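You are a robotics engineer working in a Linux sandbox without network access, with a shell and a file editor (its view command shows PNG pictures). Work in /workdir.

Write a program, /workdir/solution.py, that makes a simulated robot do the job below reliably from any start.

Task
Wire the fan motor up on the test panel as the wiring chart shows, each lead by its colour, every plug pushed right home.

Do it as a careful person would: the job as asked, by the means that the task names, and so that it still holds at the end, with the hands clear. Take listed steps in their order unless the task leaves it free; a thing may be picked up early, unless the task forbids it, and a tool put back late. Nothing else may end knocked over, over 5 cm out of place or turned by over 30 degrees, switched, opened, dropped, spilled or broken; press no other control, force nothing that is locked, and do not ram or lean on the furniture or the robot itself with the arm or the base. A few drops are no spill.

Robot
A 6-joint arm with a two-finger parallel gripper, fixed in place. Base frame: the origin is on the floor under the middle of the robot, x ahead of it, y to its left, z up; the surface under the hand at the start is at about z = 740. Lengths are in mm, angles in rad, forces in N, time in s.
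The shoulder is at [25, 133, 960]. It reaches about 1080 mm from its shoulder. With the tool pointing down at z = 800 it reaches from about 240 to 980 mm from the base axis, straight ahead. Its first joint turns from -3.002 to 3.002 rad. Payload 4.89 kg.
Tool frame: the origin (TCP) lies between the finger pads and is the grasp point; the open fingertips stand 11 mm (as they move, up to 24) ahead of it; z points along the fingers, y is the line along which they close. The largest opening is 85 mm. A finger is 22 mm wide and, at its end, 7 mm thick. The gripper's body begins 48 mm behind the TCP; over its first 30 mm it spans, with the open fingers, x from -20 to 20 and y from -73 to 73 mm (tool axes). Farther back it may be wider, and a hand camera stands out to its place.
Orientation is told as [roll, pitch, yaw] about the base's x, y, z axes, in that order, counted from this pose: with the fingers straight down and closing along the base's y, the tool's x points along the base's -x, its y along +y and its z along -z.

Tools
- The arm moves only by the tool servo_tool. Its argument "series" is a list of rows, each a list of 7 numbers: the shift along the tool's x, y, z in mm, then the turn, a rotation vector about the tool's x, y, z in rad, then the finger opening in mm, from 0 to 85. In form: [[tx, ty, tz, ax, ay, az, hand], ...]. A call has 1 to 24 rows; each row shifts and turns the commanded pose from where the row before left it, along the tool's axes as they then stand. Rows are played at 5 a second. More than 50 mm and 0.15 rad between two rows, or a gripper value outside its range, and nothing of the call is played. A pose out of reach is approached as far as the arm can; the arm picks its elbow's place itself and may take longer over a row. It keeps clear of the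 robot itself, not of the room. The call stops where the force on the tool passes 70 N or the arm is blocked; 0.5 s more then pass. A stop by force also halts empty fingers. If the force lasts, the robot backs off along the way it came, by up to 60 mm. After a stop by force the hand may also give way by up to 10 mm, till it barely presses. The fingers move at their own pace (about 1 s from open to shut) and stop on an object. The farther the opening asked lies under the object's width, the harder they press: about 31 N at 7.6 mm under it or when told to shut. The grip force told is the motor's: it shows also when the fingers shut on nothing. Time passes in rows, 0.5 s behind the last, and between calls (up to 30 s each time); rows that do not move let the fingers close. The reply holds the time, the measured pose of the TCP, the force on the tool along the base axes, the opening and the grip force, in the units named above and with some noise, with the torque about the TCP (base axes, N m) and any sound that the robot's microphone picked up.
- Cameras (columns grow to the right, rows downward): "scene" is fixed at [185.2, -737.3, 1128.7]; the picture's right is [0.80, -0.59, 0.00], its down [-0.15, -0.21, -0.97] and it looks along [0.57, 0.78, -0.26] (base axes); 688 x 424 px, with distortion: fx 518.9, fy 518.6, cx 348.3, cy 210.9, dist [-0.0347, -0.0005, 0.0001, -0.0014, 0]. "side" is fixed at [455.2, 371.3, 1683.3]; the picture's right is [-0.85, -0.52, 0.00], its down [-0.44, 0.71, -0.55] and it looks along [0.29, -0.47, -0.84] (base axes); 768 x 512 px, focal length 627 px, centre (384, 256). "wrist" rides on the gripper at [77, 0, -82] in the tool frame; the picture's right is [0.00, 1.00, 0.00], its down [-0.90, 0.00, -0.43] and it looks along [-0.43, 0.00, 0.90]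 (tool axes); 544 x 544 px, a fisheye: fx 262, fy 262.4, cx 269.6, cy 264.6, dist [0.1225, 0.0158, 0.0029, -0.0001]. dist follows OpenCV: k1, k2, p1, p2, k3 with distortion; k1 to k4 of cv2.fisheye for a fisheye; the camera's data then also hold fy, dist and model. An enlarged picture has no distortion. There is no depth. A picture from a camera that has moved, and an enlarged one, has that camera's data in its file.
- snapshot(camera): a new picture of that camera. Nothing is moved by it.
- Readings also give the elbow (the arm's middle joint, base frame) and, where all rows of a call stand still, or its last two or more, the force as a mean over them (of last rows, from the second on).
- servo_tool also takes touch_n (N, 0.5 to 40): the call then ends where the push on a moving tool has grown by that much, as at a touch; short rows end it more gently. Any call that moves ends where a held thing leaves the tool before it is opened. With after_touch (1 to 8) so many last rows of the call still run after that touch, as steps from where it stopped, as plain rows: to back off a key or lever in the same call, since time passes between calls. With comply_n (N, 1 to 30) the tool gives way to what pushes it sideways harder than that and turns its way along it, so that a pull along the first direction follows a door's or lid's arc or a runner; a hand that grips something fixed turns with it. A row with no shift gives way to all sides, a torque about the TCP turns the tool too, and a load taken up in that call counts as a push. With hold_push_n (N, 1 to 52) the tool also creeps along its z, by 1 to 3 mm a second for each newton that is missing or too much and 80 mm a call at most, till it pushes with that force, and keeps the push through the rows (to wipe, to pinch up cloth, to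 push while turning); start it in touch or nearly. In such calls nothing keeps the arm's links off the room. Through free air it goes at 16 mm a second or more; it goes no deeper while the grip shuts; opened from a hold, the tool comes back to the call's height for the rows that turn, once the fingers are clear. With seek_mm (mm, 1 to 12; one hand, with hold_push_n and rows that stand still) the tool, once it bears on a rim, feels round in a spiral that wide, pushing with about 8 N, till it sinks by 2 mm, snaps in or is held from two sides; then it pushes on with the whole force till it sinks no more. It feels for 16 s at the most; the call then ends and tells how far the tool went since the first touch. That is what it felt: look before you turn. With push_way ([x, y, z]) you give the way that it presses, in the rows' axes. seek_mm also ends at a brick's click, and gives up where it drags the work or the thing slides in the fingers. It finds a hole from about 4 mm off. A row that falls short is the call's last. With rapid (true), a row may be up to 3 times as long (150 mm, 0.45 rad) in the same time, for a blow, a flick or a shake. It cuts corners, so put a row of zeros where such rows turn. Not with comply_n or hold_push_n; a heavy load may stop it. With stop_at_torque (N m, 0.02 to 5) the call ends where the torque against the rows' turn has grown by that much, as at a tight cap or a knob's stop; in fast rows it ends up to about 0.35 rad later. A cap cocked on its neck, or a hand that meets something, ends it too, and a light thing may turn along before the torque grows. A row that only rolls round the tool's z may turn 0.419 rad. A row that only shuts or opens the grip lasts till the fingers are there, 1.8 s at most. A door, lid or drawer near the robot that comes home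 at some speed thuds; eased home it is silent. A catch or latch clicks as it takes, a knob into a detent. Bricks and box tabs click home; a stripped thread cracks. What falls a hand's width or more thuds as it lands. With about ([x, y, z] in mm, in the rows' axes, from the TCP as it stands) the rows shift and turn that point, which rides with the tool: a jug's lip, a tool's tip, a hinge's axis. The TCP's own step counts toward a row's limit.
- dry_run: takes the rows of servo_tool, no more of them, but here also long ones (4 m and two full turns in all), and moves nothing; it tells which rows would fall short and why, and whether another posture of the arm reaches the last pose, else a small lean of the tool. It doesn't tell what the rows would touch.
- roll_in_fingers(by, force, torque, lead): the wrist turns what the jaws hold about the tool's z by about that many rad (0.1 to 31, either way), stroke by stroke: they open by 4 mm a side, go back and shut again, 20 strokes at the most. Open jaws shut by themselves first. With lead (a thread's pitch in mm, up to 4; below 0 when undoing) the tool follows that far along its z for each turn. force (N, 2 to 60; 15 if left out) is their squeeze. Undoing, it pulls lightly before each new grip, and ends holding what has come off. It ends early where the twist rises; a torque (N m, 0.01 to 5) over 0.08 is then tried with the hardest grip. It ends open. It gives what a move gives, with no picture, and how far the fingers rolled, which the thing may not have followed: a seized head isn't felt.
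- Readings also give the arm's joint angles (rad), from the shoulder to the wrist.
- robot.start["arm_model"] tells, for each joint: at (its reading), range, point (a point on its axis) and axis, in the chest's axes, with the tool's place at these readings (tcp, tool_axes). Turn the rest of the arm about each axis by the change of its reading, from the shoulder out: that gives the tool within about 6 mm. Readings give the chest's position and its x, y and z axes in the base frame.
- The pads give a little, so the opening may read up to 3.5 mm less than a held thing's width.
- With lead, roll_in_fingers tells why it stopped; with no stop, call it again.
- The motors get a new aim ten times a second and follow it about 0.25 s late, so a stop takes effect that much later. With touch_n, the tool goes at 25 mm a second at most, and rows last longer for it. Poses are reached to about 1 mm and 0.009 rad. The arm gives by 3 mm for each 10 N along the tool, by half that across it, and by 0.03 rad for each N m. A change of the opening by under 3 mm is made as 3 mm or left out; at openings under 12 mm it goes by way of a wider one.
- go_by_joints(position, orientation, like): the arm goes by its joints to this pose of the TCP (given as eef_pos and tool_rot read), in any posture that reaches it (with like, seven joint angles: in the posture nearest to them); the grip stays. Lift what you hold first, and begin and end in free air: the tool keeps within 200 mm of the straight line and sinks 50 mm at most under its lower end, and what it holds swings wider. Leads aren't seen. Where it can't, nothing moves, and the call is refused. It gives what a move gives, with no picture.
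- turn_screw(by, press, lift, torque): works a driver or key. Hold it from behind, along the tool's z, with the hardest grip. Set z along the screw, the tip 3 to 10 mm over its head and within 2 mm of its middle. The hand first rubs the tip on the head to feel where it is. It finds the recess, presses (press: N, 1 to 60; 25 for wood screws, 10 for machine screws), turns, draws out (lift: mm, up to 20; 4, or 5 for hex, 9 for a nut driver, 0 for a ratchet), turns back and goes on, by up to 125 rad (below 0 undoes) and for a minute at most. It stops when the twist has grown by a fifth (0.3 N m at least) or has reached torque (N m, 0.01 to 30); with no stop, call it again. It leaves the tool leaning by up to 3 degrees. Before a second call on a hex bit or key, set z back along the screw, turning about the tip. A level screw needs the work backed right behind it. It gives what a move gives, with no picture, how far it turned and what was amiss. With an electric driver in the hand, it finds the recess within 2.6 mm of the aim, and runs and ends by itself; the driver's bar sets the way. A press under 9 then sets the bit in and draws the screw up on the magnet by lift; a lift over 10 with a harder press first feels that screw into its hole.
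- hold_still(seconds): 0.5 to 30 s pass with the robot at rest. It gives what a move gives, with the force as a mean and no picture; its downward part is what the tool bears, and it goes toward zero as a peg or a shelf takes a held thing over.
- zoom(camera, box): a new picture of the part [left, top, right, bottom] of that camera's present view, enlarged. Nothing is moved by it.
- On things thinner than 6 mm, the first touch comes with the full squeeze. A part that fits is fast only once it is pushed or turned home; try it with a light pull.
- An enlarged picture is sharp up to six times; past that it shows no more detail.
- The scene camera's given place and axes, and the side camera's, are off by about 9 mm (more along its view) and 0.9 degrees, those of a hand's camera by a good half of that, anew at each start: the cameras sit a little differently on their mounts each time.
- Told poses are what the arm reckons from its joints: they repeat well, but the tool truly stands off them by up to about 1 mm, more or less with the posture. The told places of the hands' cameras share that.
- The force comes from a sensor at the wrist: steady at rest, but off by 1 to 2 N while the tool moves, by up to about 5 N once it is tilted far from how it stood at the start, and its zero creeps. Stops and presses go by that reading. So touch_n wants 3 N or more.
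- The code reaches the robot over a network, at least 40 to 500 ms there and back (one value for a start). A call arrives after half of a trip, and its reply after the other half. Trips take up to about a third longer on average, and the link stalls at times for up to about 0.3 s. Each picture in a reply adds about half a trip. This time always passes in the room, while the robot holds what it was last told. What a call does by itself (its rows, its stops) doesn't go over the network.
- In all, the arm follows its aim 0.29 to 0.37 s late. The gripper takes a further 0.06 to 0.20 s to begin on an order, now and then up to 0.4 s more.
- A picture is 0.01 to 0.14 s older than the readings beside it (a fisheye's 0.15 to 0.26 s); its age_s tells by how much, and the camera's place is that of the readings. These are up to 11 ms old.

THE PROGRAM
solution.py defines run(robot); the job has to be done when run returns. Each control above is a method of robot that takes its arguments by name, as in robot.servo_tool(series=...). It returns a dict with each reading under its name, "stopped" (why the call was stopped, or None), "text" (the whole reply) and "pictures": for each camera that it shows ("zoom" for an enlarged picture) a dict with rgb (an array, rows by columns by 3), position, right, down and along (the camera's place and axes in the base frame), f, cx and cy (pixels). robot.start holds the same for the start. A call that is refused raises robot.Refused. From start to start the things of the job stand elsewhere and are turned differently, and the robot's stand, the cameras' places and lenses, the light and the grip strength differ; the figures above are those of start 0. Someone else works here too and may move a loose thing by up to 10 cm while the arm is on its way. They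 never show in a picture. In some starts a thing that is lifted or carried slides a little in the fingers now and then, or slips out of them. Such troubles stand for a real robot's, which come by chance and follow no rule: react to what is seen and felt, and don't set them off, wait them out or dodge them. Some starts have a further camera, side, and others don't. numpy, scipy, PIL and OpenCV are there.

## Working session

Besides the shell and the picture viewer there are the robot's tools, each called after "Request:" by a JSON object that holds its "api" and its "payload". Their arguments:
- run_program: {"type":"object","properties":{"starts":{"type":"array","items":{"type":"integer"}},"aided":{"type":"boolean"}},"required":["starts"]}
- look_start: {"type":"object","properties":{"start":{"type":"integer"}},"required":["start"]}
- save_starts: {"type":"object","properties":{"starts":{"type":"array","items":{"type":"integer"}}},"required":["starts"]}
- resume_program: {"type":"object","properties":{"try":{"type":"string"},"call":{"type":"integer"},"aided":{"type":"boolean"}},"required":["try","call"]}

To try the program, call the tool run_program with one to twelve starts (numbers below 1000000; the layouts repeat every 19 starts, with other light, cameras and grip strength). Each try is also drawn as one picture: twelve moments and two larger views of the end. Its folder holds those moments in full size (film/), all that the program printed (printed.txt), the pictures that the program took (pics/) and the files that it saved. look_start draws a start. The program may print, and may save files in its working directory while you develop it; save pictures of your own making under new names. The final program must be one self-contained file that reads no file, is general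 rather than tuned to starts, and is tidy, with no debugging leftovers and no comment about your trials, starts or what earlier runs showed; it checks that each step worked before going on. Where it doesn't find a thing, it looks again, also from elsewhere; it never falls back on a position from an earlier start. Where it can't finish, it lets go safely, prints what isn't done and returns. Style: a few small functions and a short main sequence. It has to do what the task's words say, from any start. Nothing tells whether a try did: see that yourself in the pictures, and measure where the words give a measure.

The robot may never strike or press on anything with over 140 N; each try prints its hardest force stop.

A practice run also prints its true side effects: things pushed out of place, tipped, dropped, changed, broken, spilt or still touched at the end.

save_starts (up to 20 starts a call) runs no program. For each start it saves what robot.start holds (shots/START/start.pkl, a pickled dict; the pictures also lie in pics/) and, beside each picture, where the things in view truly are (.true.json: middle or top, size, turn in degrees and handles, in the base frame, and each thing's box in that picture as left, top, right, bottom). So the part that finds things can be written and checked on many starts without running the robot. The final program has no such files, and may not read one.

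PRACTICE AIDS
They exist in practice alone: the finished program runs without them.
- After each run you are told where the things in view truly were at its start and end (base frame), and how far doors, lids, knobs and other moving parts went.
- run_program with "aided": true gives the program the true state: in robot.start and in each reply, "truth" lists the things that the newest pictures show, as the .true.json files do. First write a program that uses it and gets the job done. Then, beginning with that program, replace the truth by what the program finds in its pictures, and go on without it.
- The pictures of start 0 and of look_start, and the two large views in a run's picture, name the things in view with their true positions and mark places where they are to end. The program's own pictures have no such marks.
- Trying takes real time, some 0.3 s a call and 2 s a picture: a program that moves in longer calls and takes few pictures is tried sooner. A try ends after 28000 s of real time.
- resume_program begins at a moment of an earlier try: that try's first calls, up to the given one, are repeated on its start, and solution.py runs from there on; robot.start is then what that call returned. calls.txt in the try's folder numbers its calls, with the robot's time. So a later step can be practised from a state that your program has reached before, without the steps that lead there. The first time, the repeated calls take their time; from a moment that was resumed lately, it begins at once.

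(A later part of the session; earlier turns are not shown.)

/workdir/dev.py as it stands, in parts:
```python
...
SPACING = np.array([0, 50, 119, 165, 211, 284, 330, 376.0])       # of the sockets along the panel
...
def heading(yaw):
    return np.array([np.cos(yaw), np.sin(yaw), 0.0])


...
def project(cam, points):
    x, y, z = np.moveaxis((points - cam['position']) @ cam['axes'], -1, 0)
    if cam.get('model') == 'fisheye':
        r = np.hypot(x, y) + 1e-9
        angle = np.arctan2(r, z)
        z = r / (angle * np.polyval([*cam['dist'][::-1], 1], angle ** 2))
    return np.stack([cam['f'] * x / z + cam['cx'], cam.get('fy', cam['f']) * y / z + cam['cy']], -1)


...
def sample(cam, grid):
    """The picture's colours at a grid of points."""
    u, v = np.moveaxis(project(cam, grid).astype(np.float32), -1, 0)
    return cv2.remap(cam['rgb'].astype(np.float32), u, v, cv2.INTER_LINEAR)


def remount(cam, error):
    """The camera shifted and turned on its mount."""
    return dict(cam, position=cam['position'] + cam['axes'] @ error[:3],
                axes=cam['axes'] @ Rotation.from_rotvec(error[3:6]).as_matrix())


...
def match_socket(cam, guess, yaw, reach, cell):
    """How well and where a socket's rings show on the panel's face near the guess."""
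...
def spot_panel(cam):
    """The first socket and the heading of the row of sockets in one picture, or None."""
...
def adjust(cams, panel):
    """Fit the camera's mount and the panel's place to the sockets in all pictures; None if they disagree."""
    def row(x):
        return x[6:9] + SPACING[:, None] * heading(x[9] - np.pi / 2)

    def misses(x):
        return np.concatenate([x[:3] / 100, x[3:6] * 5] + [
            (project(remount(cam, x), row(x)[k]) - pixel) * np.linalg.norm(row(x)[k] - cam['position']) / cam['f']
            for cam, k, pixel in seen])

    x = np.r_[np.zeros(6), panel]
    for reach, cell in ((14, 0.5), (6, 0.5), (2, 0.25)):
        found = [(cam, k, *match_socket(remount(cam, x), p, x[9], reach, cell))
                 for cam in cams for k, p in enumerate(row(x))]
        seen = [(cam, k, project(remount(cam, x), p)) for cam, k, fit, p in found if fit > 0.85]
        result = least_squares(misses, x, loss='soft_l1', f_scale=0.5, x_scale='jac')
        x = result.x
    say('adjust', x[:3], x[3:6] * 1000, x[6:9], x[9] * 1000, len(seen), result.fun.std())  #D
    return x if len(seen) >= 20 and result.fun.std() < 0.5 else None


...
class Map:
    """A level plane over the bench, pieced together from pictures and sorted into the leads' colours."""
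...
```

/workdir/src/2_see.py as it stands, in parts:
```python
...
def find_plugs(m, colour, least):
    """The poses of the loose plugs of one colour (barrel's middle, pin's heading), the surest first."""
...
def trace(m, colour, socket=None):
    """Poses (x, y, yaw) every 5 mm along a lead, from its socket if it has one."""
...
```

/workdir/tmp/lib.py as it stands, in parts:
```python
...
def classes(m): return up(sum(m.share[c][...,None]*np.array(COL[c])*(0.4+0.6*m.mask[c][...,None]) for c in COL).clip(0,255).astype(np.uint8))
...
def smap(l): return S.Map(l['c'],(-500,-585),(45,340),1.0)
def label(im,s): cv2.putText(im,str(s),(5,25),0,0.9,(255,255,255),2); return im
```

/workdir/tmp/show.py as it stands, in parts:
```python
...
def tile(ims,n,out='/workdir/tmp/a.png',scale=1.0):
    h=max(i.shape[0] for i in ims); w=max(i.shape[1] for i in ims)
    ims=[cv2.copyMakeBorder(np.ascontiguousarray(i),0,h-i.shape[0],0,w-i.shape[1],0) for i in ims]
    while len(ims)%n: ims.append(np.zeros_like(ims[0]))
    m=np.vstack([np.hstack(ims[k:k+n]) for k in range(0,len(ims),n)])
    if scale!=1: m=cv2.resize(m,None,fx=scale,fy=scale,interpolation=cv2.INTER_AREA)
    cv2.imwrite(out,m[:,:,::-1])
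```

Request:
{"api": "run_program", "payload": {"starts": [19,21,24,26,27,30,32,35,36,37], "aided": true}}

```text
start 19: the program ran to its end; ended at 36 s after 33 calls; force stops 0; side effects: none; picture: runs/010_start19/film.png
truly, at the start (base frame, mm): red test lead middle [645.0, -66.0, 744.0]; red plug middle [757.0, -4.0, 747.0], turned -91.0 degrees; red plug middle [757.0, -132.0, 747.0], turned -93.0 degrees; yellow test lead middle [708.0, -357.0, 743.0]; yellow plug middle [792.0, -262.0, 747.0], turned -69.0 degrees; yellow plug middle [834.0, -371.0, 747.0], turned -69.0 degrees; blue test lead middle [682.0, 60.0, 743.0]; blue plug middle [741.0, 171.0, 747.0], turned -57.0 degrees; blue plug middle [807.0, 77.0, 747.0], turned -54.0 degrees; black test lead middle [688.0, -154.0, 744.0]; black plug middle [786.0, -73.0, 747.0], turned -78.0 degrees; black plug middle [810.0, -187.0, 747.0], turned -78.0 degrees
truly, at the end (base frame, mm): red test lead middle [645.0, -66.0, 744.0]; red plug middle [757.0, -4.0, 747.0], turned -91.0 degrees; red plug middle [757.0, -132.0, 747.0], turned -93.0 degrees; yellow test lead middle [708.0, -357.0, 743.0]; yellow plug middle [792.0, -262.0, 747.0], turned -69.0 degrees; yellow plug middle [834.0, -371.0, 747.0], turned -69.0 degrees; blue test lead middle [682.0, 60.0, 743.0]; blue plug middle [741.0, 171.0, 747.0], turned -57.0 degrees; blue plug middle [807.0, 77.0, 747.0], turned -54.0 degrees; black test lead middle [688.0, -154.0, 744.0]; black plug middle [786.0, -73.0, 747.0], turned -78.0 degrees; black plug middle [810.0, -187.0, 747.0], turned -78.0 degrees

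start 21: the program ran to its end; ended at 46 s after 33 calls; force stops 0; side effects: none; picture: runs/010_start21/film.png
truly, at the start (base frame, mm): red test lead middle [704.0, 229.0, 743.0]; red plug middle [816.0, 288.0, 747.0], turned -90.0 degrees; red plug middle [816.0, 172.0, 747.0], turned -90.0 degrees; yellow test lead middle [669.0, -90.0, 744.0]; yellow plug middle [794.0, -109.0, 747.0], turned -126.0 degrees; yellow plug middle [726.0, -202.0, 747.0], turned -126.0 degrees; blue test lead middle [572.0, 260.0, 743.0]; blue plug middle [662.0, 348.0, 747.0], turned -73.0 degrees; blue plug middle [696.0, 237.0, 747.0], turned -74.0 degrees; black test lead middle [643.0, 6.0, 743.0]; black plug middle [751.0, 76.0, 747.0], turned -84.0 degrees; black plug middle [757.0, -41.0, 747.0], turned -80.0 degrees
truly, at the end (base frame, mm): red test lead middle [704.0, 229.0, 743.0]; red plug middle [816.0, 288.0, 747.0], turned -90.0 degrees; red plug middle [816.0, 172.0, 747.0], turned -90.0 degrees; yellow test lead middle [669.0, -90.0, 744.0]; yellow plug middle [794.0, -109.0, 747.0], turned -126.0 degrees; yellow plug middle [726.0, -202.0, 747.0], turned -126.0 degrees; blue test lead middle [572.0, 260.0, 743.0]; blue plug middle [662.0, 348.0, 747.0], turned -73.0 degrees; blue plug middle [696.0, 237.0, 747.0], turned -74.0 degrees; black test lead middle [643.0, 6.0, 743.0]; black plug middle [751.0, 76.0, 747.0], turned -84.0 degrees; black plug middle [757.0, -41.0, 747.0], turned -80.0 degrees

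start 24: the program ran to its end; ended at 40 s after 33 calls; force stops 0; side effects: none; picture: runs/010_start24/film.png
truly, at the start (base frame, mm): red test lead middle [606.0, 203.0, 744.0]; red plug middle [735.0, 247.0, 747.0], turned -91.0 degrees; red plug middle [702.0, 142.0, 747.0], turned -90.0 degrees; yellow test lead middle [571.0, -101.0, 743.0]; yellow plug middle [694.0, -72.0, 747.0], turned -104.0 degrees; yellow plug middle [666.0, -185.0, 747.0], turned -104.0 degrees; blue test lead middle [738.0, 517.0, 743.0]; blue plug middle [864.0, 531.0, 747.0], turned -111.0 degrees; blue plug middle [822.0, 423.0, 747.0], turned -111.0 degrees; black test lead middle [627.0, 182.0, 743.0]; black plug middle [755.0, 195.0, 747.0], turned -111.0 degrees; black plug middle [704.0, 81.0, 747.0], turned -113.0 degrees
truly, at the end (base frame, mm): red test lead middle [606.0, 203.0, 744.0]; red plug middle [735.0, 247.0, 747.0], turned -91.0 degrees; red plug middle [702.0, 142.0, 747.0], turned -90.0 degrees; yellow test lead middle [571.0, -101.0, 743.0]; yellow plug middle [694.0, -72.0, 747.0], turned -104.0 degrees; yellow plug middle [666.0, -185.0, 747.0], turned -104.0 degrees; blue test lead middle [738.0, 517.0, 743.0]; blue plug middle [864.0, 531.0, 747.0], turned -111.0 degrees; blue plug middle [822.0, 423.0, 747.0], turned -111.0 degrees; black test lead middle [627.0, 182.0, 743.0]; black plug middle [755.0, 195.0, 747.0], turned -111.0 degrees; black plug middle [704.0, 81.0, 747.0], turned -113.0 degrees

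start 26: the program ran to its end; ended at 34 s after 33 calls; force stops 0; side effects: none; picture: runs/010_start26/film.png
truly, at the start (base frame, mm): red test lead middle [625.0, -6.0, 744.0]; red plug middle [739.0, 47.0, 747.0], turned -92.0 degrees; red plug middle [735.0, -69.0, 747.0], turned -93.0 degrees; yellow test lead middle [693.0, -315.0, 743.0]; yellow plug middle [793.0, -239.0, 747.0], turned -80.0 degrees; yellow plug middle [813.0, -353.0, 747.0], turned -80.0 degrees; blue test lead middle [652.0, 336.0, 743.0]; blue plug middle [779.0, 337.0, 747.0], turned -117.0 degrees; blue plug middle [726.0, 234.0, 747.0], turned -117.0 degrees; black test lead middle [695.0, -68.0, 743.0]; black plug middle [809.0, -14.0, 747.0], turned -92.0 degrees; black plug middle [805.0, -130.0, 747.0], turned -92.0 degrees; wide washer middle [710.0, -437.0, 757.0], turned -90.0 degrees; wide washer middle [710.0, -513.0, 757.0], turned -90.0 degrees; wing nut middle [770.0, -437.0, 757.0], turned -105.0 degrees
truly, at the end (base frame, mm): red test lead middle [625.0, -6.0, 744.0]; red plug middle [739.0, 47.0, 747.0], turned -92.0 degrees; red plug middle [735.0, -69.0, 747.0], turned -93.0 degrees; yellow test lead middle [693.0, -315.0, 743.0]; yellow plug middle [793.0, -239.0, 747.0], turned -80.0 degrees; yellow plug middle [813.0, -353.0, 747.0], turned -80.0 degrees; blue test lead middle [652.0, 336.0, 743.0]; blue plug middle [779.0, 337.0, 747.0], turned -117.0 degrees; blue plug middle [726.0, 234.0, 747.0], turned -117.0 degrees; black test lead middle [695.0, -68.0, 743.0]; black plug middle [809.0, -14.0, 747.0], turned -92.0 degrees; black plug middle [805.0, -130.0, 747.0], turned -92.0 degrees

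start 27: the program ran to its end; ended at 39 s after 33 calls; force stops 0; side effects: none; picture: runs/010_start27/film.png
truly, at the start (base frame, mm): red test lead middle [570.0, 174.0, 743.0]; red plug middle [699.0, 221.0, 747.0], turned -115.0 degrees; red plug middle [650.0, 116.0, 747.0], turned -115.0 degrees; yellow test lead middle [505.0, -115.0, 744.0]; yellow plug middle [597.0, -29.0, 747.0], turned -74.0 degrees; yellow plug middle [629.0, -141.0, 747.0], turned -75.0 degrees; blue test lead middle [454.0, 241.0, 743.0]; blue plug middle [573.0, 285.0, 747.0], turned -97.0 degrees; blue plug middle [559.0, 170.0, 747.0], turned -97.0 degrees; black test lead middle [584.0, -136.0, 743.0]; black plug middle [679.0, -53.0, 747.0], turned -76.0 degrees; black plug middle [707.0, -165.0, 747.0], turned -76.0 degrees
truly, at the end (base frame, mm): red test lead middle [570.0, 174.0, 743.0]; red plug middle [699.0, 221.0, 747.0], turned -115.0 degrees; red plug middle [650.0, 116.0, 747.0], turned -115.0 degrees; yellow test lead middle [505.0, -115.0, 744.0]; yellow plug middle [597.0, -29.0, 747.0], turned -74.0 degrees; yellow plug middle [629.0, -141.0, 747.0], turned -75.0 degrees; blue test lead middle [454.0, 241.0, 743.0]; blue plug middle [573.0, 285.0, 747.0], turned -97.0 degrees; blue plug middle [559.0, 170.0, 747.0], turned -97.0 degrees; black test lead middle [584.0, -136.0, 743.0]; black plug middle [679.0, -53.0, 747.0], turned -76.0 degrees; black plug middle [707.0, -165.0, 747.0], turned -76.0 degrees

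start 30: the program ran to its end; ended at 32 s after 33 calls; force stops 0; side effects: none; picture: runs/010_start30/film.png
truly, at the start (base frame, mm): red test lead middle [547.0, 65.0, 744.0]; red plug middle [628.0, 164.0, 747.0], turned -69.0 degrees; red plug middle [671.0, 56.0, 747.0], turned -65.0 degrees; yellow test lead middle [577.0, -304.0, 743.0]; yellow plug middle [684.0, -237.0, 747.0], turned -85.0 degrees; yellow plug middle [693.0, -352.0, 747.0], turned -85.0 degrees; blue test lead middle [573.0, 174.0, 745.0]; blue plug middle [668.0, 275.0, 747.0], turned -68.0 degrees; blue plug middle [685.0, 161.0, 747.0], turned -61.0 degrees; black test lead middle [583.0, 57.0, 745.0]; black plug middle [701.0, 104.0, 747.0], turned -94.0 degrees; black plug middle [688.0, -9.0, 747.0], turned -95.0 degrees
truly, at the end (base frame, mm): red test lead middle [547.0, 65.0, 744.0]; red plug middle [628.0, 164.0, 747.0], turned -69.0 degrees; red plug middle [671.0, 56.0, 747.0], turned -65.0 degrees; yellow test lead middle [577.0, -304.0, 743.0]; yellow plug middle [684.0, -237.0, 747.0], turned -85.0 degrees; yellow plug middle [693.0, -352.0, 747.0], turned -85.0 degrees; blue test lead middle [573.0, 174.0, 745.0]; blue plug middle [668.0, 275.0, 747.0], turned -68.0 degrees; blue plug middle [685.0, 161.0, 747.0], turned -61.0 degrees; black test lead middle [583.0, 57.0, 745.0]; black plug middle [701.0, 104.0, 747.0], turned -94.0 degrees; black plug middle [688.0, -9.0, 747.0], turned -95.0 degrees

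start 32: the program ran to its end; ended at 86 s after 54 calls; force stops 0; side effects: none; picture: runs/010_start32/film.png
truly, at the start (base frame, mm): red test lead middle [659.0, -184.0, 745.0]; red plug middle [727.0, -71.0, 747.0], turned -50.0 degrees; red plug middle [775.0, -167.0, 747.0], turned -52.0 degrees; yellow test lead middle [654.0, -309.0, 743.0]; yellow plug middle [775.0, -269.0, 747.0], turned -99.0 degrees; yellow plug middle [756.0, -384.0, 747.0], turned -99.0 degrees; blue test lead middle [621.0, 106.0, 743.0]; blue plug middle [677.0, 219.0, 747.0], turned -54.0 degrees; blue plug middle [745.0, 125.0, 747.0], turned -54.0 degrees; black test lead middle [649.0, -167.0, 743.0]; black plug middle [766.0, -116.0, 747.0], turned -93.0 degrees; black plug middle [756.0, -234.0, 747.0], turned -98.0 degrees; wide washer middle [710.0, -537.0, 757.0], turned -90.0 degrees; wide washer middle [710.0, -613.0, 757.0], turned -90.0 degrees; wing nut middle [770.0, -537.0, 757.0], turned -105.0 degrees
truly, at the end (base frame, mm): red test lead middle [659.0, -184.0, 745.0]; red plug middle [727.0, -71.0, 747.0], turned -50.0 degrees; red plug middle [775.0, -167.0, 747.0], turned -52.0 degrees; yellow test lead middle [654.0, -309.0, 743.0]; yellow plug middle [775.0, -269.0, 747.0], turned -99.0 degrees; yellow plug middle [756.0, -384.0, 747.0], turned -99.0 degrees; blue test lead middle [621.0, 106.0, 743.0]; blue plug middle [677.0, 219.0, 747.0], turned -54.0 degrees; blue plug middle [745.0, 125.0, 747.0], turned -54.0 degrees; black test lead middle [649.0, -167.0, 743.0]; black plug middle [766.0, -116.0, 747.0], turned -93.0 degrees; black plug middle [756.0, -234.0, 747.0], turned -98.0 degrees

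start 35: the program ran to its end; ended at 47 s after 33 calls; force stops 0; side effects: none; picture: runs/010_start35/film.png
truly, at the start (base frame, mm): red test lead middle [558.0, 82.0, 745.0]; red plug middle [682.0, 97.0, 747.0], turned -108.0 degrees; red plug middle [644.0, -11.0, 747.0], turned -110.0 degrees; yellow test lead middle [585.0, -282.0, 743.0]; yellow plug middle [704.0, -241.0, 747.0], turned -98.0 degrees; yellow plug middle [687.0, -356.0, 747.0], turned -98.0 degrees; blue test lead middle [565.0, 203.0, 745.0]; blue plug middle [636.0, 309.0, 747.0], turned -63.0 degrees; blue plug middle [689.0, 207.0, 747.0], turned -61.0 degrees; black test lead middle [580.0, 17.0, 743.0]; black plug middle [702.0, 52.0, 747.0], turned -101.0 degrees; black plug middle [679.0, -62.0, 747.0], turned -101.0 degrees
truly, at the end (base frame, mm): red test lead middle [558.0, 82.0, 745.0]; red plug middle [682.0, 97.0, 747.0], turned -108.0 degrees; red plug middle [644.0, -11.0, 747.0], turned -110.0 degrees; yellow test lead middle [585.0, -282.0, 743.0]; yellow plug middle [704.0, -241.0, 747.0], turned -98.0 degrees; yellow plug middle [687.0, -356.0, 747.0], turned -98.0 degrees; blue test lead middle [565.0, 203.0, 745.0]; blue plug middle [636.0, 309.0, 747.0], turned -63.0 degrees; blue plug middle [689.0, 207.0, 747.0], turned -61.0 degrees; black test lead middle [580.0, 17.0, 743.0]; black plug middle [702.0, 52.0, 747.0], turned -101.0 degrees; black plug middle [679.0, -62.0, 747.0], turned -101.0 degrees

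start 36: the program ran to its end; ended at 38 s after 33 calls; force stops 0; side effects: none; picture: runs/010_start36/film.png
truly, at the start (base frame, mm): red test lead middle [670.0, -104.0, 743.0]; red plug middle [747.0, -2.0, 747.0], turned -66.0 degrees; red plug middle [795.0, -107.0, 747.0], turned -64.0 degrees; yellow test lead middle [674.0, -392.0, 743.0]; yellow plug middle [730.0, -281.0, 747.0], turned -53.0 degrees; yellow plug middle [801.0, -374.0, 747.0], turned -53.0 degrees; blue test lead middle [738.0, 281.0, 743.0]; blue plug middle [842.0, 353.0, 747.0], turned -83.0 degrees; blue plug middle [857.0, 237.0, 747.0], turned -83.0 degrees; black test lead middle [693.0, -104.0, 744.0]; black plug middle [814.0, -62.0, 747.0], turned -100.0 degrees; black plug middle [793.0, -189.0, 747.0], turned -103.0 degrees
truly, at the end (base frame, mm): red test lead middle [670.0, -104.0, 743.0]; red plug middle [747.0, -2.0, 747.0], turned -66.0 degrees; red plug middle [795.0, -107.0, 747.0], turned -64.0 degrees; yellow test lead middle [674.0, -392.0, 743.0]; yellow plug middle [730.0, -281.0, 747.0], turned -53.0 degrees; yellow plug middle [801.0, -374.0, 747.0], turned -53.0 degrees; blue test lead middle [738.0, 281.0, 743.0]; blue plug middle [842.0, 353.0, 747.0], turned -83.0 degrees; blue plug middle [857.0, 237.0, 747.0], turned -83.0 degrees; black test lead middle [693.0, -104.0, 744.0]; black plug middle [814.0, -62.0, 747.0], turned -100.0 degrees; black plug middle [793.0, -189.0, 747.0], turned -103.0 degrees

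start 37: the program ran to its end; ended at 33 s after 33 calls; force stops 0; side effects: none; picture: runs/010_start37/film.png
truly, at the start (base frame, mm): red test lead middle [574.0, 175.0, 743.0]; red plug middle [699.0, 193.0, 747.0], turned -109.0 degrees; red plug middle [661.0, 83.0, 747.0], turned -109.0 degrees; yellow test lead middle [582.0, -132.0, 743.0]; yellow plug middle [673.0, -44.0, 747.0], turned -73.0 degrees; yellow plug middle [706.0, -155.0, 747.0], turned -73.0 degrees; blue test lead middle [534.0, 368.0, 743.0]; blue plug middle [658.0, 390.0, 747.0], turned -107.0 degrees; blue plug middle [624.0, 279.0, 747.0], turned -107.0 degrees; black test lead middle [548.0, 110.0, 744.0]; black plug middle [673.0, 131.0, 747.0], turned -108.0 degrees; black plug middle [637.0, 20.0, 747.0], turned -108.0 degrees
truly, at the end (base frame, mm): red test lead middle [574.0, 175.0, 743.0]; red plug middle [699.0, 193.0, 747.0], turned -109.0 degrees; red plug middle [661.0, 83.0, 747.0], turned -109.0 degrees; yellow test lead middle [582.0, -132.0, 743.0]; yellow plug middle [673.0, -44.0, 747.0], turned -73.0 degrees; yellow plug middle [706.0, -155.0, 747.0], turned -73.0 degrees; blue test lead middle [534.0, 368.0, 743.0]; blue plug middle [658.0, 390.0, 747.0], turned -107.0 degrees; blue plug middle [624.0, 279.0, 747.0], turned -107.0 degrees; black test lead middle [548.0, 110.0, 744.0]; black plug middle [673.0, 131.0, 747.0], turned -108.0 degrees; black plug middle [637.0, 20.0, 747.0], turned -108.0 degrees
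```

```bash
cd /workdir; cat runs/010_start*/notes.txt | grep -v chart | cut -c1-110 | grep -v "{"; cat > tmp/t2.py <<'E'
from tmp.lib import *
import glob
from scipy import ndimage
ims=[]
for f in sorted(glob.glob('runs/010_*')):
    l=log(f[5:],'survey')[0]; t=time.time(); m=smap(l); 
    print(f,round(time.time()-t,1),{c:ndimage.label(m.mask[c])[1] for c in COL},{c:len(S.trace(m,c)) for c in COL},[len(S.find_plugs(m,c,0.75)) for c in COL])
    v=classes(m); v[~up(m.seen)]=60
    ims.append(label(v,f[-2:]))
tile(ims,3,scale=0.66)
E
python3 -m tmp.t2
```

```text
  21    25 adjust [-0.2  2.7 -2. ] [-15.6   2.    2.7] [859.6 147.  776.1] -0.2 50 0.11
  33    34 0.0
  21    31 adjust [1.4 1.  4.7] [-15.2   3.6   9.7] [860.2 296.2 776.4] -0.71 51 0.18
  33    42 0.0
  21    27 adjust [-5.9  0.1  0.3] [ 3.9  2.6 -4.8] [809.9 294.  776.8] -0.51 48 0.13
  33    38 0.0
  21    24 adjust [-0.5  1.1  3.5] [-8.7 11.8 -5.1] [860.  196.2 776.7] -1.02 45 0.13
  33    33 0.0
  21    27 adjust [ 4.7 -1.5 -2.5] [-0.1 -4.2  1.7] [761.2 244.9 776.9] -0.12 50 0.11
  33    37 0.0
  21    23 adjust [1.1 0.8 1.4] [-7.1  8.6 -1.7] [757.5 195.2 775.3] -0.89 51 0.21
  33    32 0.0
  21    34 adjust [-2.   0.1  3.7] [ 7.5 -0.9 17. ] [857.7  93.9 777.4] 1.32 48 0.52
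  42    70 adjust [-1.7 -0.1  3.6] [ 6.8 -1.6 16.3] [857.8  94.1 777.3] 1.08 45 0.49
  54    82 0.0
  21    32 adjust [ 5.2 -0.6 -2.8] [-9.5  3.6 -2.2] [759.9 143.6 776.6] -2.34 50 0.11
  33    43 0.0
  21    25 adjust [4.8 2.6 3.6] [-6.1  2.6 -1.6] [859.1 145.9 776.1] -0.24 51 0.08
  33    36 0.0
  21    24 adjust [-3.   5.4  2.6] [ 3.6 -5.7 -6.3] [759.  245.9 776.3] -1.69 46 0.09
  33    32 0.0
runs/010_start19 0.6 {'red': 2, 'yellow': 2, 'blue': 2, 'black': 1} {'red': 91, 'yellow': 97, 'blue': 55, 'black': 91} [2, 2, 2, 2]
runs/010_start21 0.6 {'red': 2, 'yellow': 2, 'blue': 1, 'black': 3} {'red': 92, 'yellow': 96, 'blue': 91, 'black': 91} [2, 3, 2, 2]
runs/010_start24 0.6 {'red': 1, 'yellow': 1, 'blue': 1, 'black': 2} {'red': 91, 'yellow': 96, 'blue': 77, 'black': 91} [2, 3, 5, 2]
runs/010_start26 0.6 {'red': 1, 'yellow': 1, 'blue': 1, 'black': 2} {'red': 91, 'yellow': 96, 'blue': 90, 'black': 91} [2, 2, 4, 2]
runs/010_start27 0.6 {'red': 2, 'yellow': 1, 'blue': 1, 'black': 2} {'red': 91, 'yellow': 96, 'blue': 90, 'black': 91} [2, 4, 2, 2]
runs/010_start30 0.6 {'red': 2, 'yellow': 1, 'blue': 2, 'black': 3} {'red': 91, 'yellow': 96, 'blue': 93, 'black': 91} [2, 2, 2, 2]
runs/010_start32 0.6 {'red': 2, 'yellow': 1, 'blue': 1, 'black': 3} {'red': 91, 'yellow': 96, 'blue': 91, 'black': 91} [2, 3, 2, 2]
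runs/010_start35 0.6 {'red': 2, 'yellow': 1, 'blue': 2, 'black': 2} {'red': 91, 'yellow': 97, 'blue': 92, 'black': 91} [2, 2, 2, 2]
runs/010_start36 0.6 {'red': 2, 'yellow': 2, 'blue': 1, 'black': 1} {'red': 91, 'yellow': 95, 'blue': 93, 'black': 92} [2, 6, 2, 2]
runs/010_start37 0.6 {'red': 2, 'yellow': 1, 'blue': 1, 'black': 1} {'red': 91, 'yellow': 96, 'blue': 91, 'black': 91} [2, 2, 3, 2]
```

View /workdir/tmp/a.png

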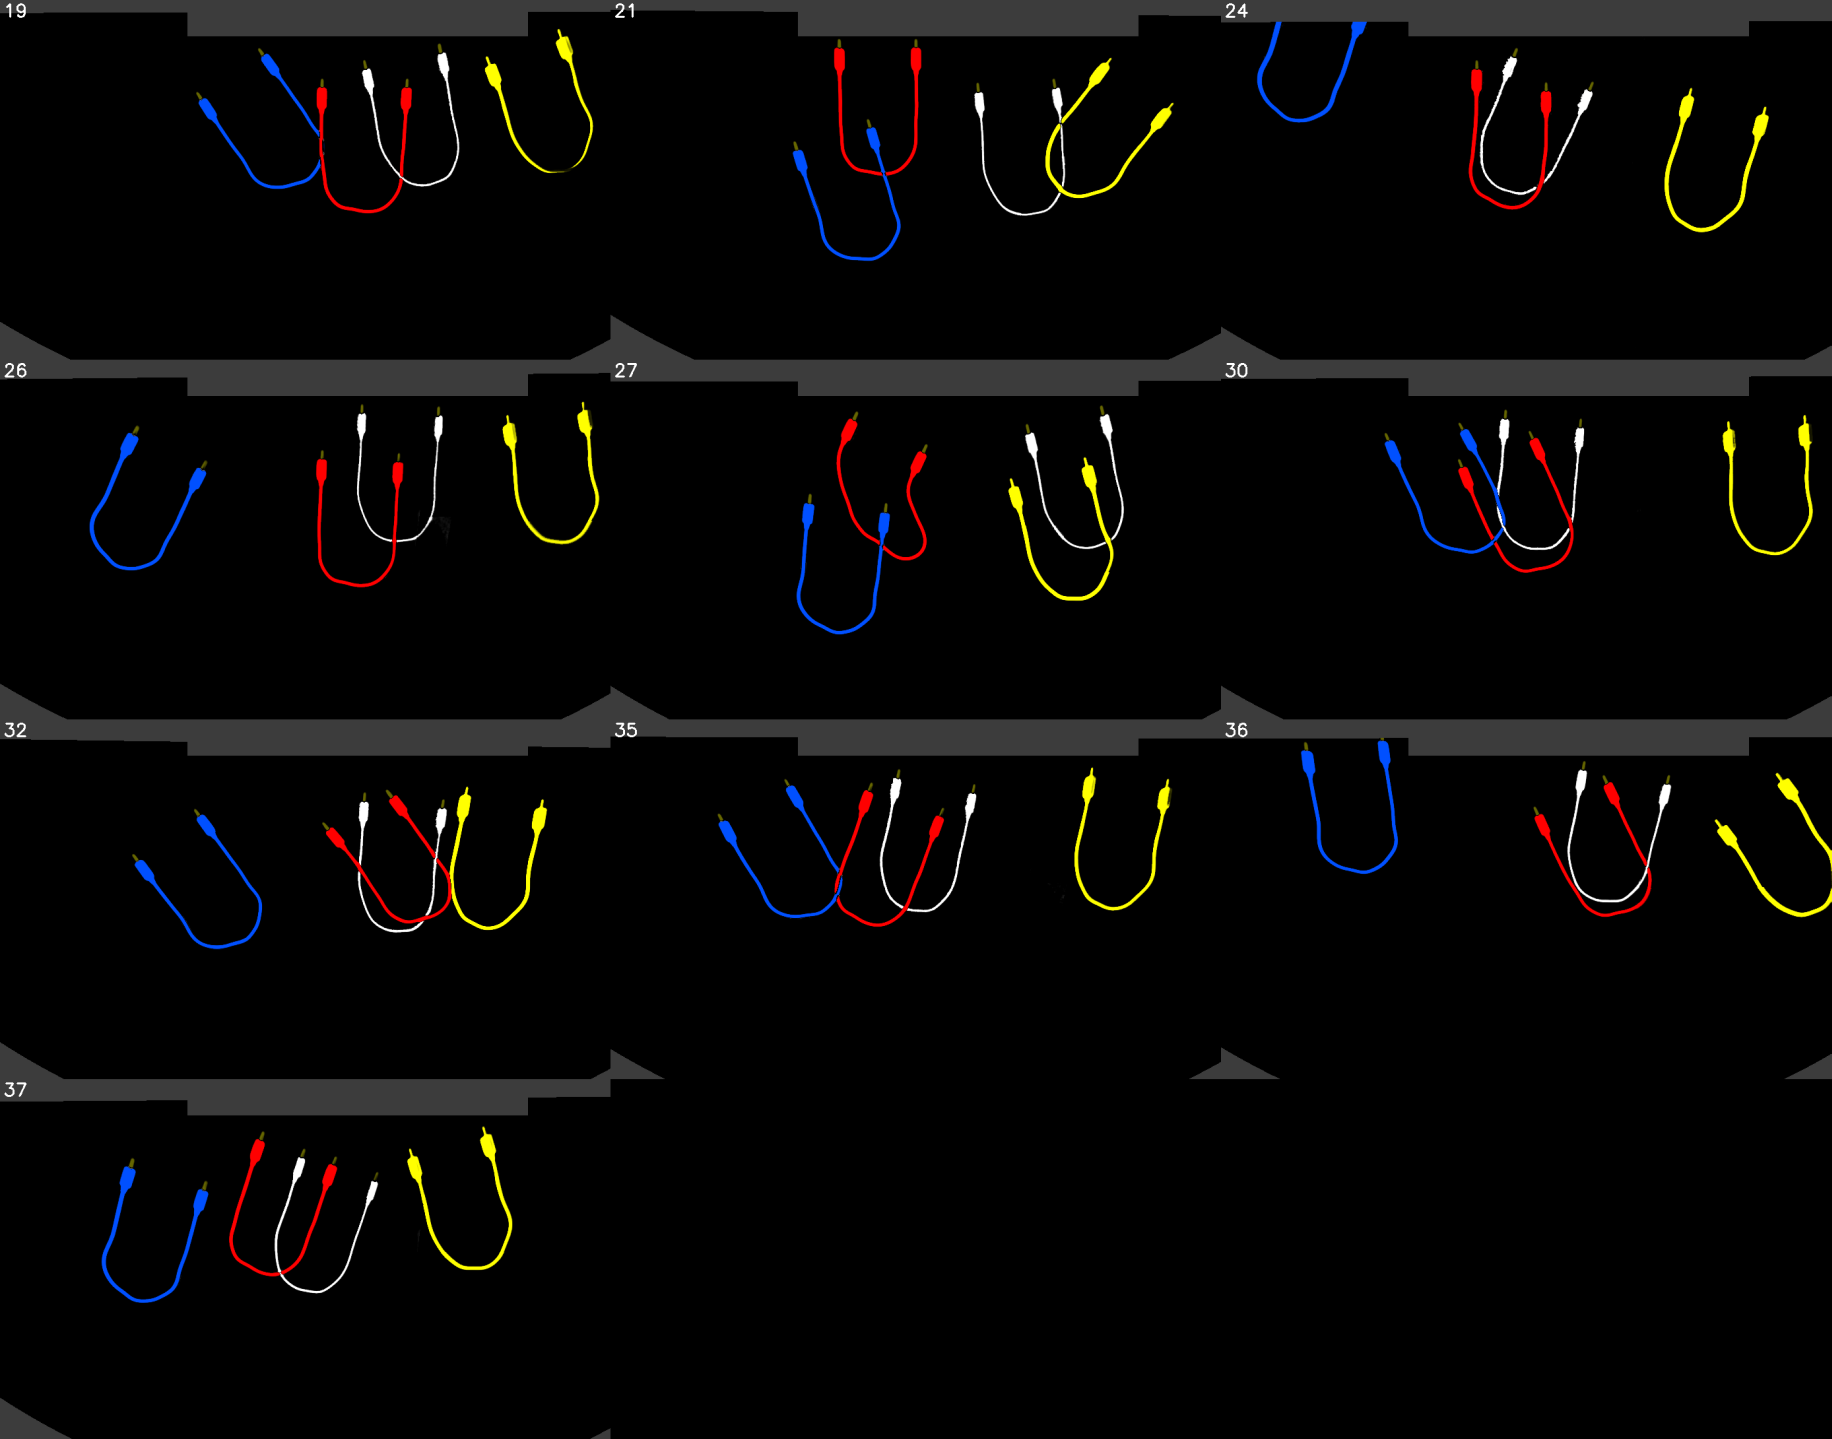

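```bash
cd /workdir; cat > tmp/t3.py <<'E'
from tmp.lib import *
ims=[]
for st,(x,y) in {'19':(-190,-55),'21':(-190,-330),'30':(-190,-75),'35':(-200,-10),'32':(-190,-310),'36':(-200,-290)}.items():
    l=log('010_start'+st,'survey')[0]
    m=S.Map(l['c'],(x-75,y-75),(x+75,y+75),0.5)
    best=max(l['c'],key=lambda c:-np.abs(S.project(c,np.array([x,y,5.]))-272).max())
    ims+=[label(up(S.sample(best,m.points).astype(np.uint8)),st),classes(m)]
tile(ims,6)
S.say=lambda *a: print(*a)
L=log('010_start32'); cams=[l['c'] for l in L if l['name'] in('over','cal')][:7]
x=S.adjust(cams,S.spot_panel(cams[0])) 
import dev
src=open('dev.py').read().replace("result.fun.std() < 0.5","True"); g={}; exec(src,g)
x=g['adjust'](cams,S.spot_panel(cams[0]))
row=x[6:9]+S.SPACING[:,None]*S.heading(x[9]-np.pi/2)
for c in cams:
    print([(round(float(f),2),)+tuple((p-q)[1:].round(1).tolist()) for q in row for f,p in [S.match_socket(S.remount(c,x),q,x[9],4,0.25)] if f>0.85])
print(cams[0]['dist'],cams[0]['f'],cams[0]['fy'],cams[0]['cx'],cams[0]['cy'],[c.get('age_s') for c in cams])
E
python3 -m tmp.t3
```

```text
adjust [-2.   0.1  3.7] [ 7.5 -0.9 17. ] [857.7  93.9 777.4] 1.3220950425145523 48 0.5217614012476791
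[(0.92, -0.1, -0.1), (0.91, -0.2, -0.1), (0.97, -0.2, -0.0), (0.97, -0.2, 0.0), (0.96, -0.1, 0.0), (0.95, -0.2, 0.1), (0.95, 0.1, 0.1), (0.94, 0.0, 0.0)]
[(0.96, 0.0, 1.2), (0.91, 0.1, 1.2), (0.97, 0.0, 1.0), (0.95, 0.1, 0.8), (0.94, 0.1, 0.7), (0.89, 0.2, 0.5), (0.88, 0.2, 0.4), (0.86, -0.1, 0.2)]
[(0.92, -0.5, 0.2), (0.92, -0.4, 0.0), (0.96, -0.2, 0.1), (0.95, -0.1, 0.0), (0.94, 0.1, -0.0), (0.94, 0.4, -0.0), (0.92, 0.5, -0.1)]
[(0.9, 0.7, -1.9), (0.89, 0.3, -1.6), (0.97, 0.4, -1.1), (0.97, 0.4, -0.8), (0.96, 0.5, -0.7), (0.97, 0.9, -0.2)]
[(0.95, 0.7, 0.9), (0.95, 0.5, 0.8), (0.97, 0.3, 0.7), (0.96, -0.0, 0.6), (0.95, -0.2, 0.5), (0.95, -0.3, 0.4)]
[(0.86, 1.6, -3.1), (0.86, 0.3, -2.3), (0.92, 0.2, -1.8), (0.93, 0.1, -1.5), (0.97, -0.1, -1.0), (0.97, -0.0, -0.6), (0.97, 0.2, -0.3)]
[(0.9, 0.6, -0.3), (0.96, 0.3, -0.1), (0.98, 0.1, -0.2), (0.98, -0.0, -0.1), (0.95, -0.1, -0.0), (0.97, -0.2, 0.0), (0.97, -0.1, 0.0)]
[ 0.1  0.   0.  -0. ] 262.0 262.4 269.6 264.6 [0.224, 0.197, 0.215, 0.2, 0.216, 0.209, 0.22]
```

View /workdir/tmp/a.png

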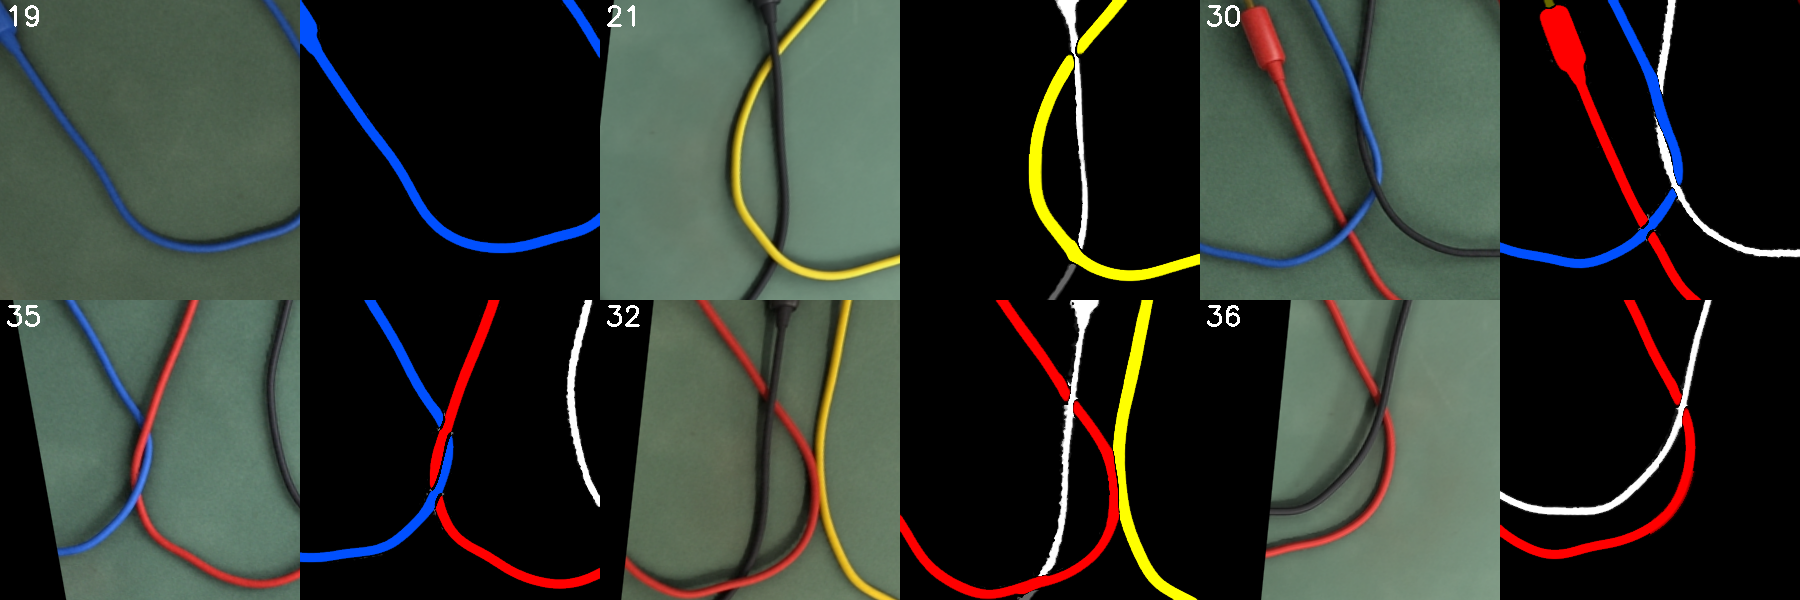

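```bash
cd /workdir; cat > tmp/t4.py <<'E'
from tmp.lib import *
import glob
from scipy.optimize import least_squares
from scipy.spatial.transform import Rotation
src=open('dev.py').read().replace("result.fun.std() < 0.5","True"); g={}; exec(src,g)
TRUE={19:(859,145),21:(859,295),24:(809,295),26:(859,195),27:(759,245),30:(759,195),32:(859,95),35:(759,145),36:(859,145),37:(759,245)}
for st in (32,30,27,21,19,35):
    L=log(f'010_start{st}'); cams=[l['c'] for l in L if l['name'] in('over','cal')][:7]
    x0=g['adjust'](cams,S.spot_panel(cams[0]))
    row=lambda x: x[6:9]+S.SPACING[:,None]*S.heading(x[9]-np.pi/2)
    seen=[(i,k,S.project(S.remount(c,x0),p)) for i,c in enumerate(cams) for k,q in enumerate(row(x0)) for f,p in [S.match_socket(S.remount(c,x0),q,x0[9],4,0.25)] if f>0.85]
    out=[]
    for name,free in (('base',[]),('f',[0]),('f,c',[0,1,2]),('tilt',[3]),('view',list(range(4,46)))):
        def res(y):
            x=y[:10]; e=np.zeros(46); e[free]=y[10:]; P=row(x)+e[3]*S.SPACING[:,None]*S.Z/376
            C=[S.remount(S.remount(dict(c,f=c['f']*(1+e[0]/100),fy=c['fy']*(1+e[0]/100),cx=c['cx']+e[1],cy=c['cy']+e[2]),x),e[4+6*i:10+6*i]*[1,1,1,.002,.002,.002]) for i,c in enumerate(cams)]
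            return np.concatenate([x[:3]/100,x[3:6]*5,e[4:]*0.2]+[(S.project(C[i],P[k])-uv)*np.linalg.norm(P[k]-C[i]['position'])/262 for i,k,uv in seen])
        o=least_squares(res,np.r_[x0,np.zeros(len(free))],x_scale='jac')
        print(st,name,round(o.fun[48:].std(),2),o.x[:3],o.x[6:9]-[*TRUE[st],776],o.x[10:14] if name!='view' else np.abs(o.x[10:]).reshape(7,6).max(1))
E
python3 -m tmp.t4; sed -n 1,22p runs/010_start32/calls.txt | cut -c1-100; python3 - <<'E'
from tmp.lib import *
for st in (32,36):
    for l in log(f'010_start{st}')[:7]:
        p,R=l['pose']; c=l['c']; print(st,(R.T@(c['position']-p)).round(2).tolist(),(R.T@c['axes'][:,2]).round(4).tolist(),p)
E
```

```text
32 base 0.56 [-2.1 -0.3  3.4] [-1.1 -1.3  1.6] []
32 f 0.56 [-2.4 -0.6  4.2] [-1.3 -1.4  1.5] [-0.4]
32 f,c 0.54 [-3.2 -0.5  4. ] [-1.2 -1.8  1.5] [-0.2 -2.6 -0.7]
32 tilt 0.56 [-2.3 -0.2  3.4] [-0.9 -1.5  1.1] [0.7]
32 view 0.05 [-0.1 -0.8  3.3] [-1.   0.2  1.8] [0.6 0.9 0.4 0.7 0.5 1.1 0.3]
30 base 0.21 [1.1 0.8 1.5] [-1.5  0.2 -0.7] []
30 f 0.21 [1.2 1.  1. ] [-1.4  0.2 -0.7] [0.2]
30 f,c 0.19 [0.3 0.9 0.8] [-1.5 -0.2 -0.8] [ 0.3 -1.8 -0.6]
30 tilt 0.19 [1.  0.9 1.4] [-1.8  0.3 -0.3] [-0.7]
30 view 0.04 [0.9 1.9 1.4] [-1.2 -0.  -0.3] [0.4 0.5 0.3 0.2 0.2 0.3 0.2]
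27 base 0.11 [ 4.7 -1.5 -2.5] [ 2.2 -0.1  0.9] []
27 f 0.11 [ 4.6 -1.5 -2.4] [ 2.2 -0.1  0.9] [-0.]
27 f,c 0.1 [ 4.3 -1.7 -2.5] [ 2.2 -0.3  0.8] [ 0.  -0.7 -0.9]
27 tilt 0.11 [ 4.6 -1.5 -2.5] [ 2.2 -0.1  0.9] [-0.1]
27 view 0.04 [ 4.9 -1.1 -2.5] [ 2.5 -0.   1.1] [0.2 0.4 0.3 0.1 0.3 0.2 0.2]
21 base 0.18 [1.3 1.1 4.8] [1.2 1.1 0.4] []
21 f 0.18 [1.3 1.  5.1] [1.1 1.1 0.4] [-0.1]
21 f,c 0.17 [1.  1.  4.9] [1.1 1.  0.4] [-0.  -0.9 -0.5]
21 tilt 0.18 [1.3 1.  4.8] [1.3 1.1 0.3] [0.1]
21 view 0.05 [2.1 1.8 4.9] [1.8 1.5 0.7] [0.3 0.4 0.1 0.1 0.2 0.4 0.2]
19 base 0.12 [-0.2  2.7 -2. ] [0.6 2.  0.1] []
19 f 0.11 [-0.3  2.7 -1.8] [0.6 2.  0.1] [-0.1]
19 f,c 0.11 [-0.4  2.5 -1.9] [0.6 2.  0. ] [-0.  -0.3 -1. ]
19 tilt 0.11 [-0.2  2.8 -2. ] [0.5 2.1 0.3] [-0.3]
19 view 0.05 [-0.4  3.1 -2.1] [0.4 2.1 0.4] [0.2 0.2 0.3 0.3 0.2 0.1 0.2]
35 base 0.12 [ 5.2 -0.6 -2.8] [ 0.9 -1.4  0.6] []
35 f 0.11 [ 5.  -0.7 -2.2] [ 0.8 -1.4  0.5] [-0.2]
35 f,c 0.09 [ 4.1 -0.8 -2.5] [ 0.7 -1.7  0.5] [-0.1 -1.6 -0.6]
35 tilt 0.11 [ 5.2 -0.6 -2.8] [ 1.  -1.4  0.5] [0.2]
35 view 0.04 [ 5.6 -0.3 -2.8] [ 1.  -1.   0.8] [0.2 0.2 0.1 0.3 0.1 0.2 0.1]
1 3.7 s servo_tool
2 5.2 s hold_still
3 5.7 s snapshot
4 8.5 s servo_tool
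5 10.0 s hold_still
6 10.5 s snapshot
7 13.1 s servo_tool
8 14.8 s hold_still
9 15.2 s snapshot
10 17.7 s servo_tool
11 19.3 s hold_still
12 19.7 s snapshot
13 22.8 s servo_tool
14 24.3 s hold_still
15 24.9 s snapshot
16 27.8 s servo_tool
17 29.4 s hold_still
18 29.9 s snapshot
19 32.4 s servo_tool
20 33.9 s hold_still
21 34.4 s snapshot
22 38.5 s servo_tool
32 [77.38, -1.45, -82.62] [-0.4305, 0.0028, 0.9026] [622.2  71.3 981.2]
32 [76.94, -1.03, -81.96] [-0.4305, 0.0008, 0.9026] [788.7   8.  883.2]
32 [78.0, -0.64, -82.12] [-0.4304, 0.0006, 0.9028] [795.1   2.8 881.1]
32 [77.31, 0.08, -82.86] [-0.4292, -0.0002, 0.9032] [774.2 -59.5 900.9]
32 [77.52, -1.21, -82.27] [-0.43, 0.0009, 0.9028] [ 776.8 -137.6  900.5]
32 [77.94, -0.42, -82.61] [-0.4298, 0.0012, 0.903] [ 795.9 -204.4  884.8]
32 [77.84, -0.99, -82.55] [-0.4287, 0.0019, 0.9035] [ 828.8 -156.5  841.4]
36 [76.78, 1.26, -81.94] [-0.4293, 0.0017, 0.9031] [621.6  68.9 980.4]
36 [77.31, 0.71, -82.35] [-0.4291, 0.0005, 0.9032] [767.7  53.1 882.8]
36 [77.28, 0.93, -82.09] [-0.4295, 0.0022, 0.9031] [774.9  46.2 881.1]
36 [77.07, 1.1, -81.58] [-0.4293, 0.0007, 0.9032] [752.5 -15.  900.5]
36 [76.79, 0.67, -82.52] [-0.4305, 0.0018, 0.9026] [751.8 -93.5 900.9]
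36 [76.64, 1.29, -81.72] [-0.43, 0.0014, 0.9028] [ 768.7 -160.2  883.3]
36 [76.75, 1.11, -82.14] [-0.4305, -0.0001, 0.9026] [ 802.7 -114.2  842.1]
```

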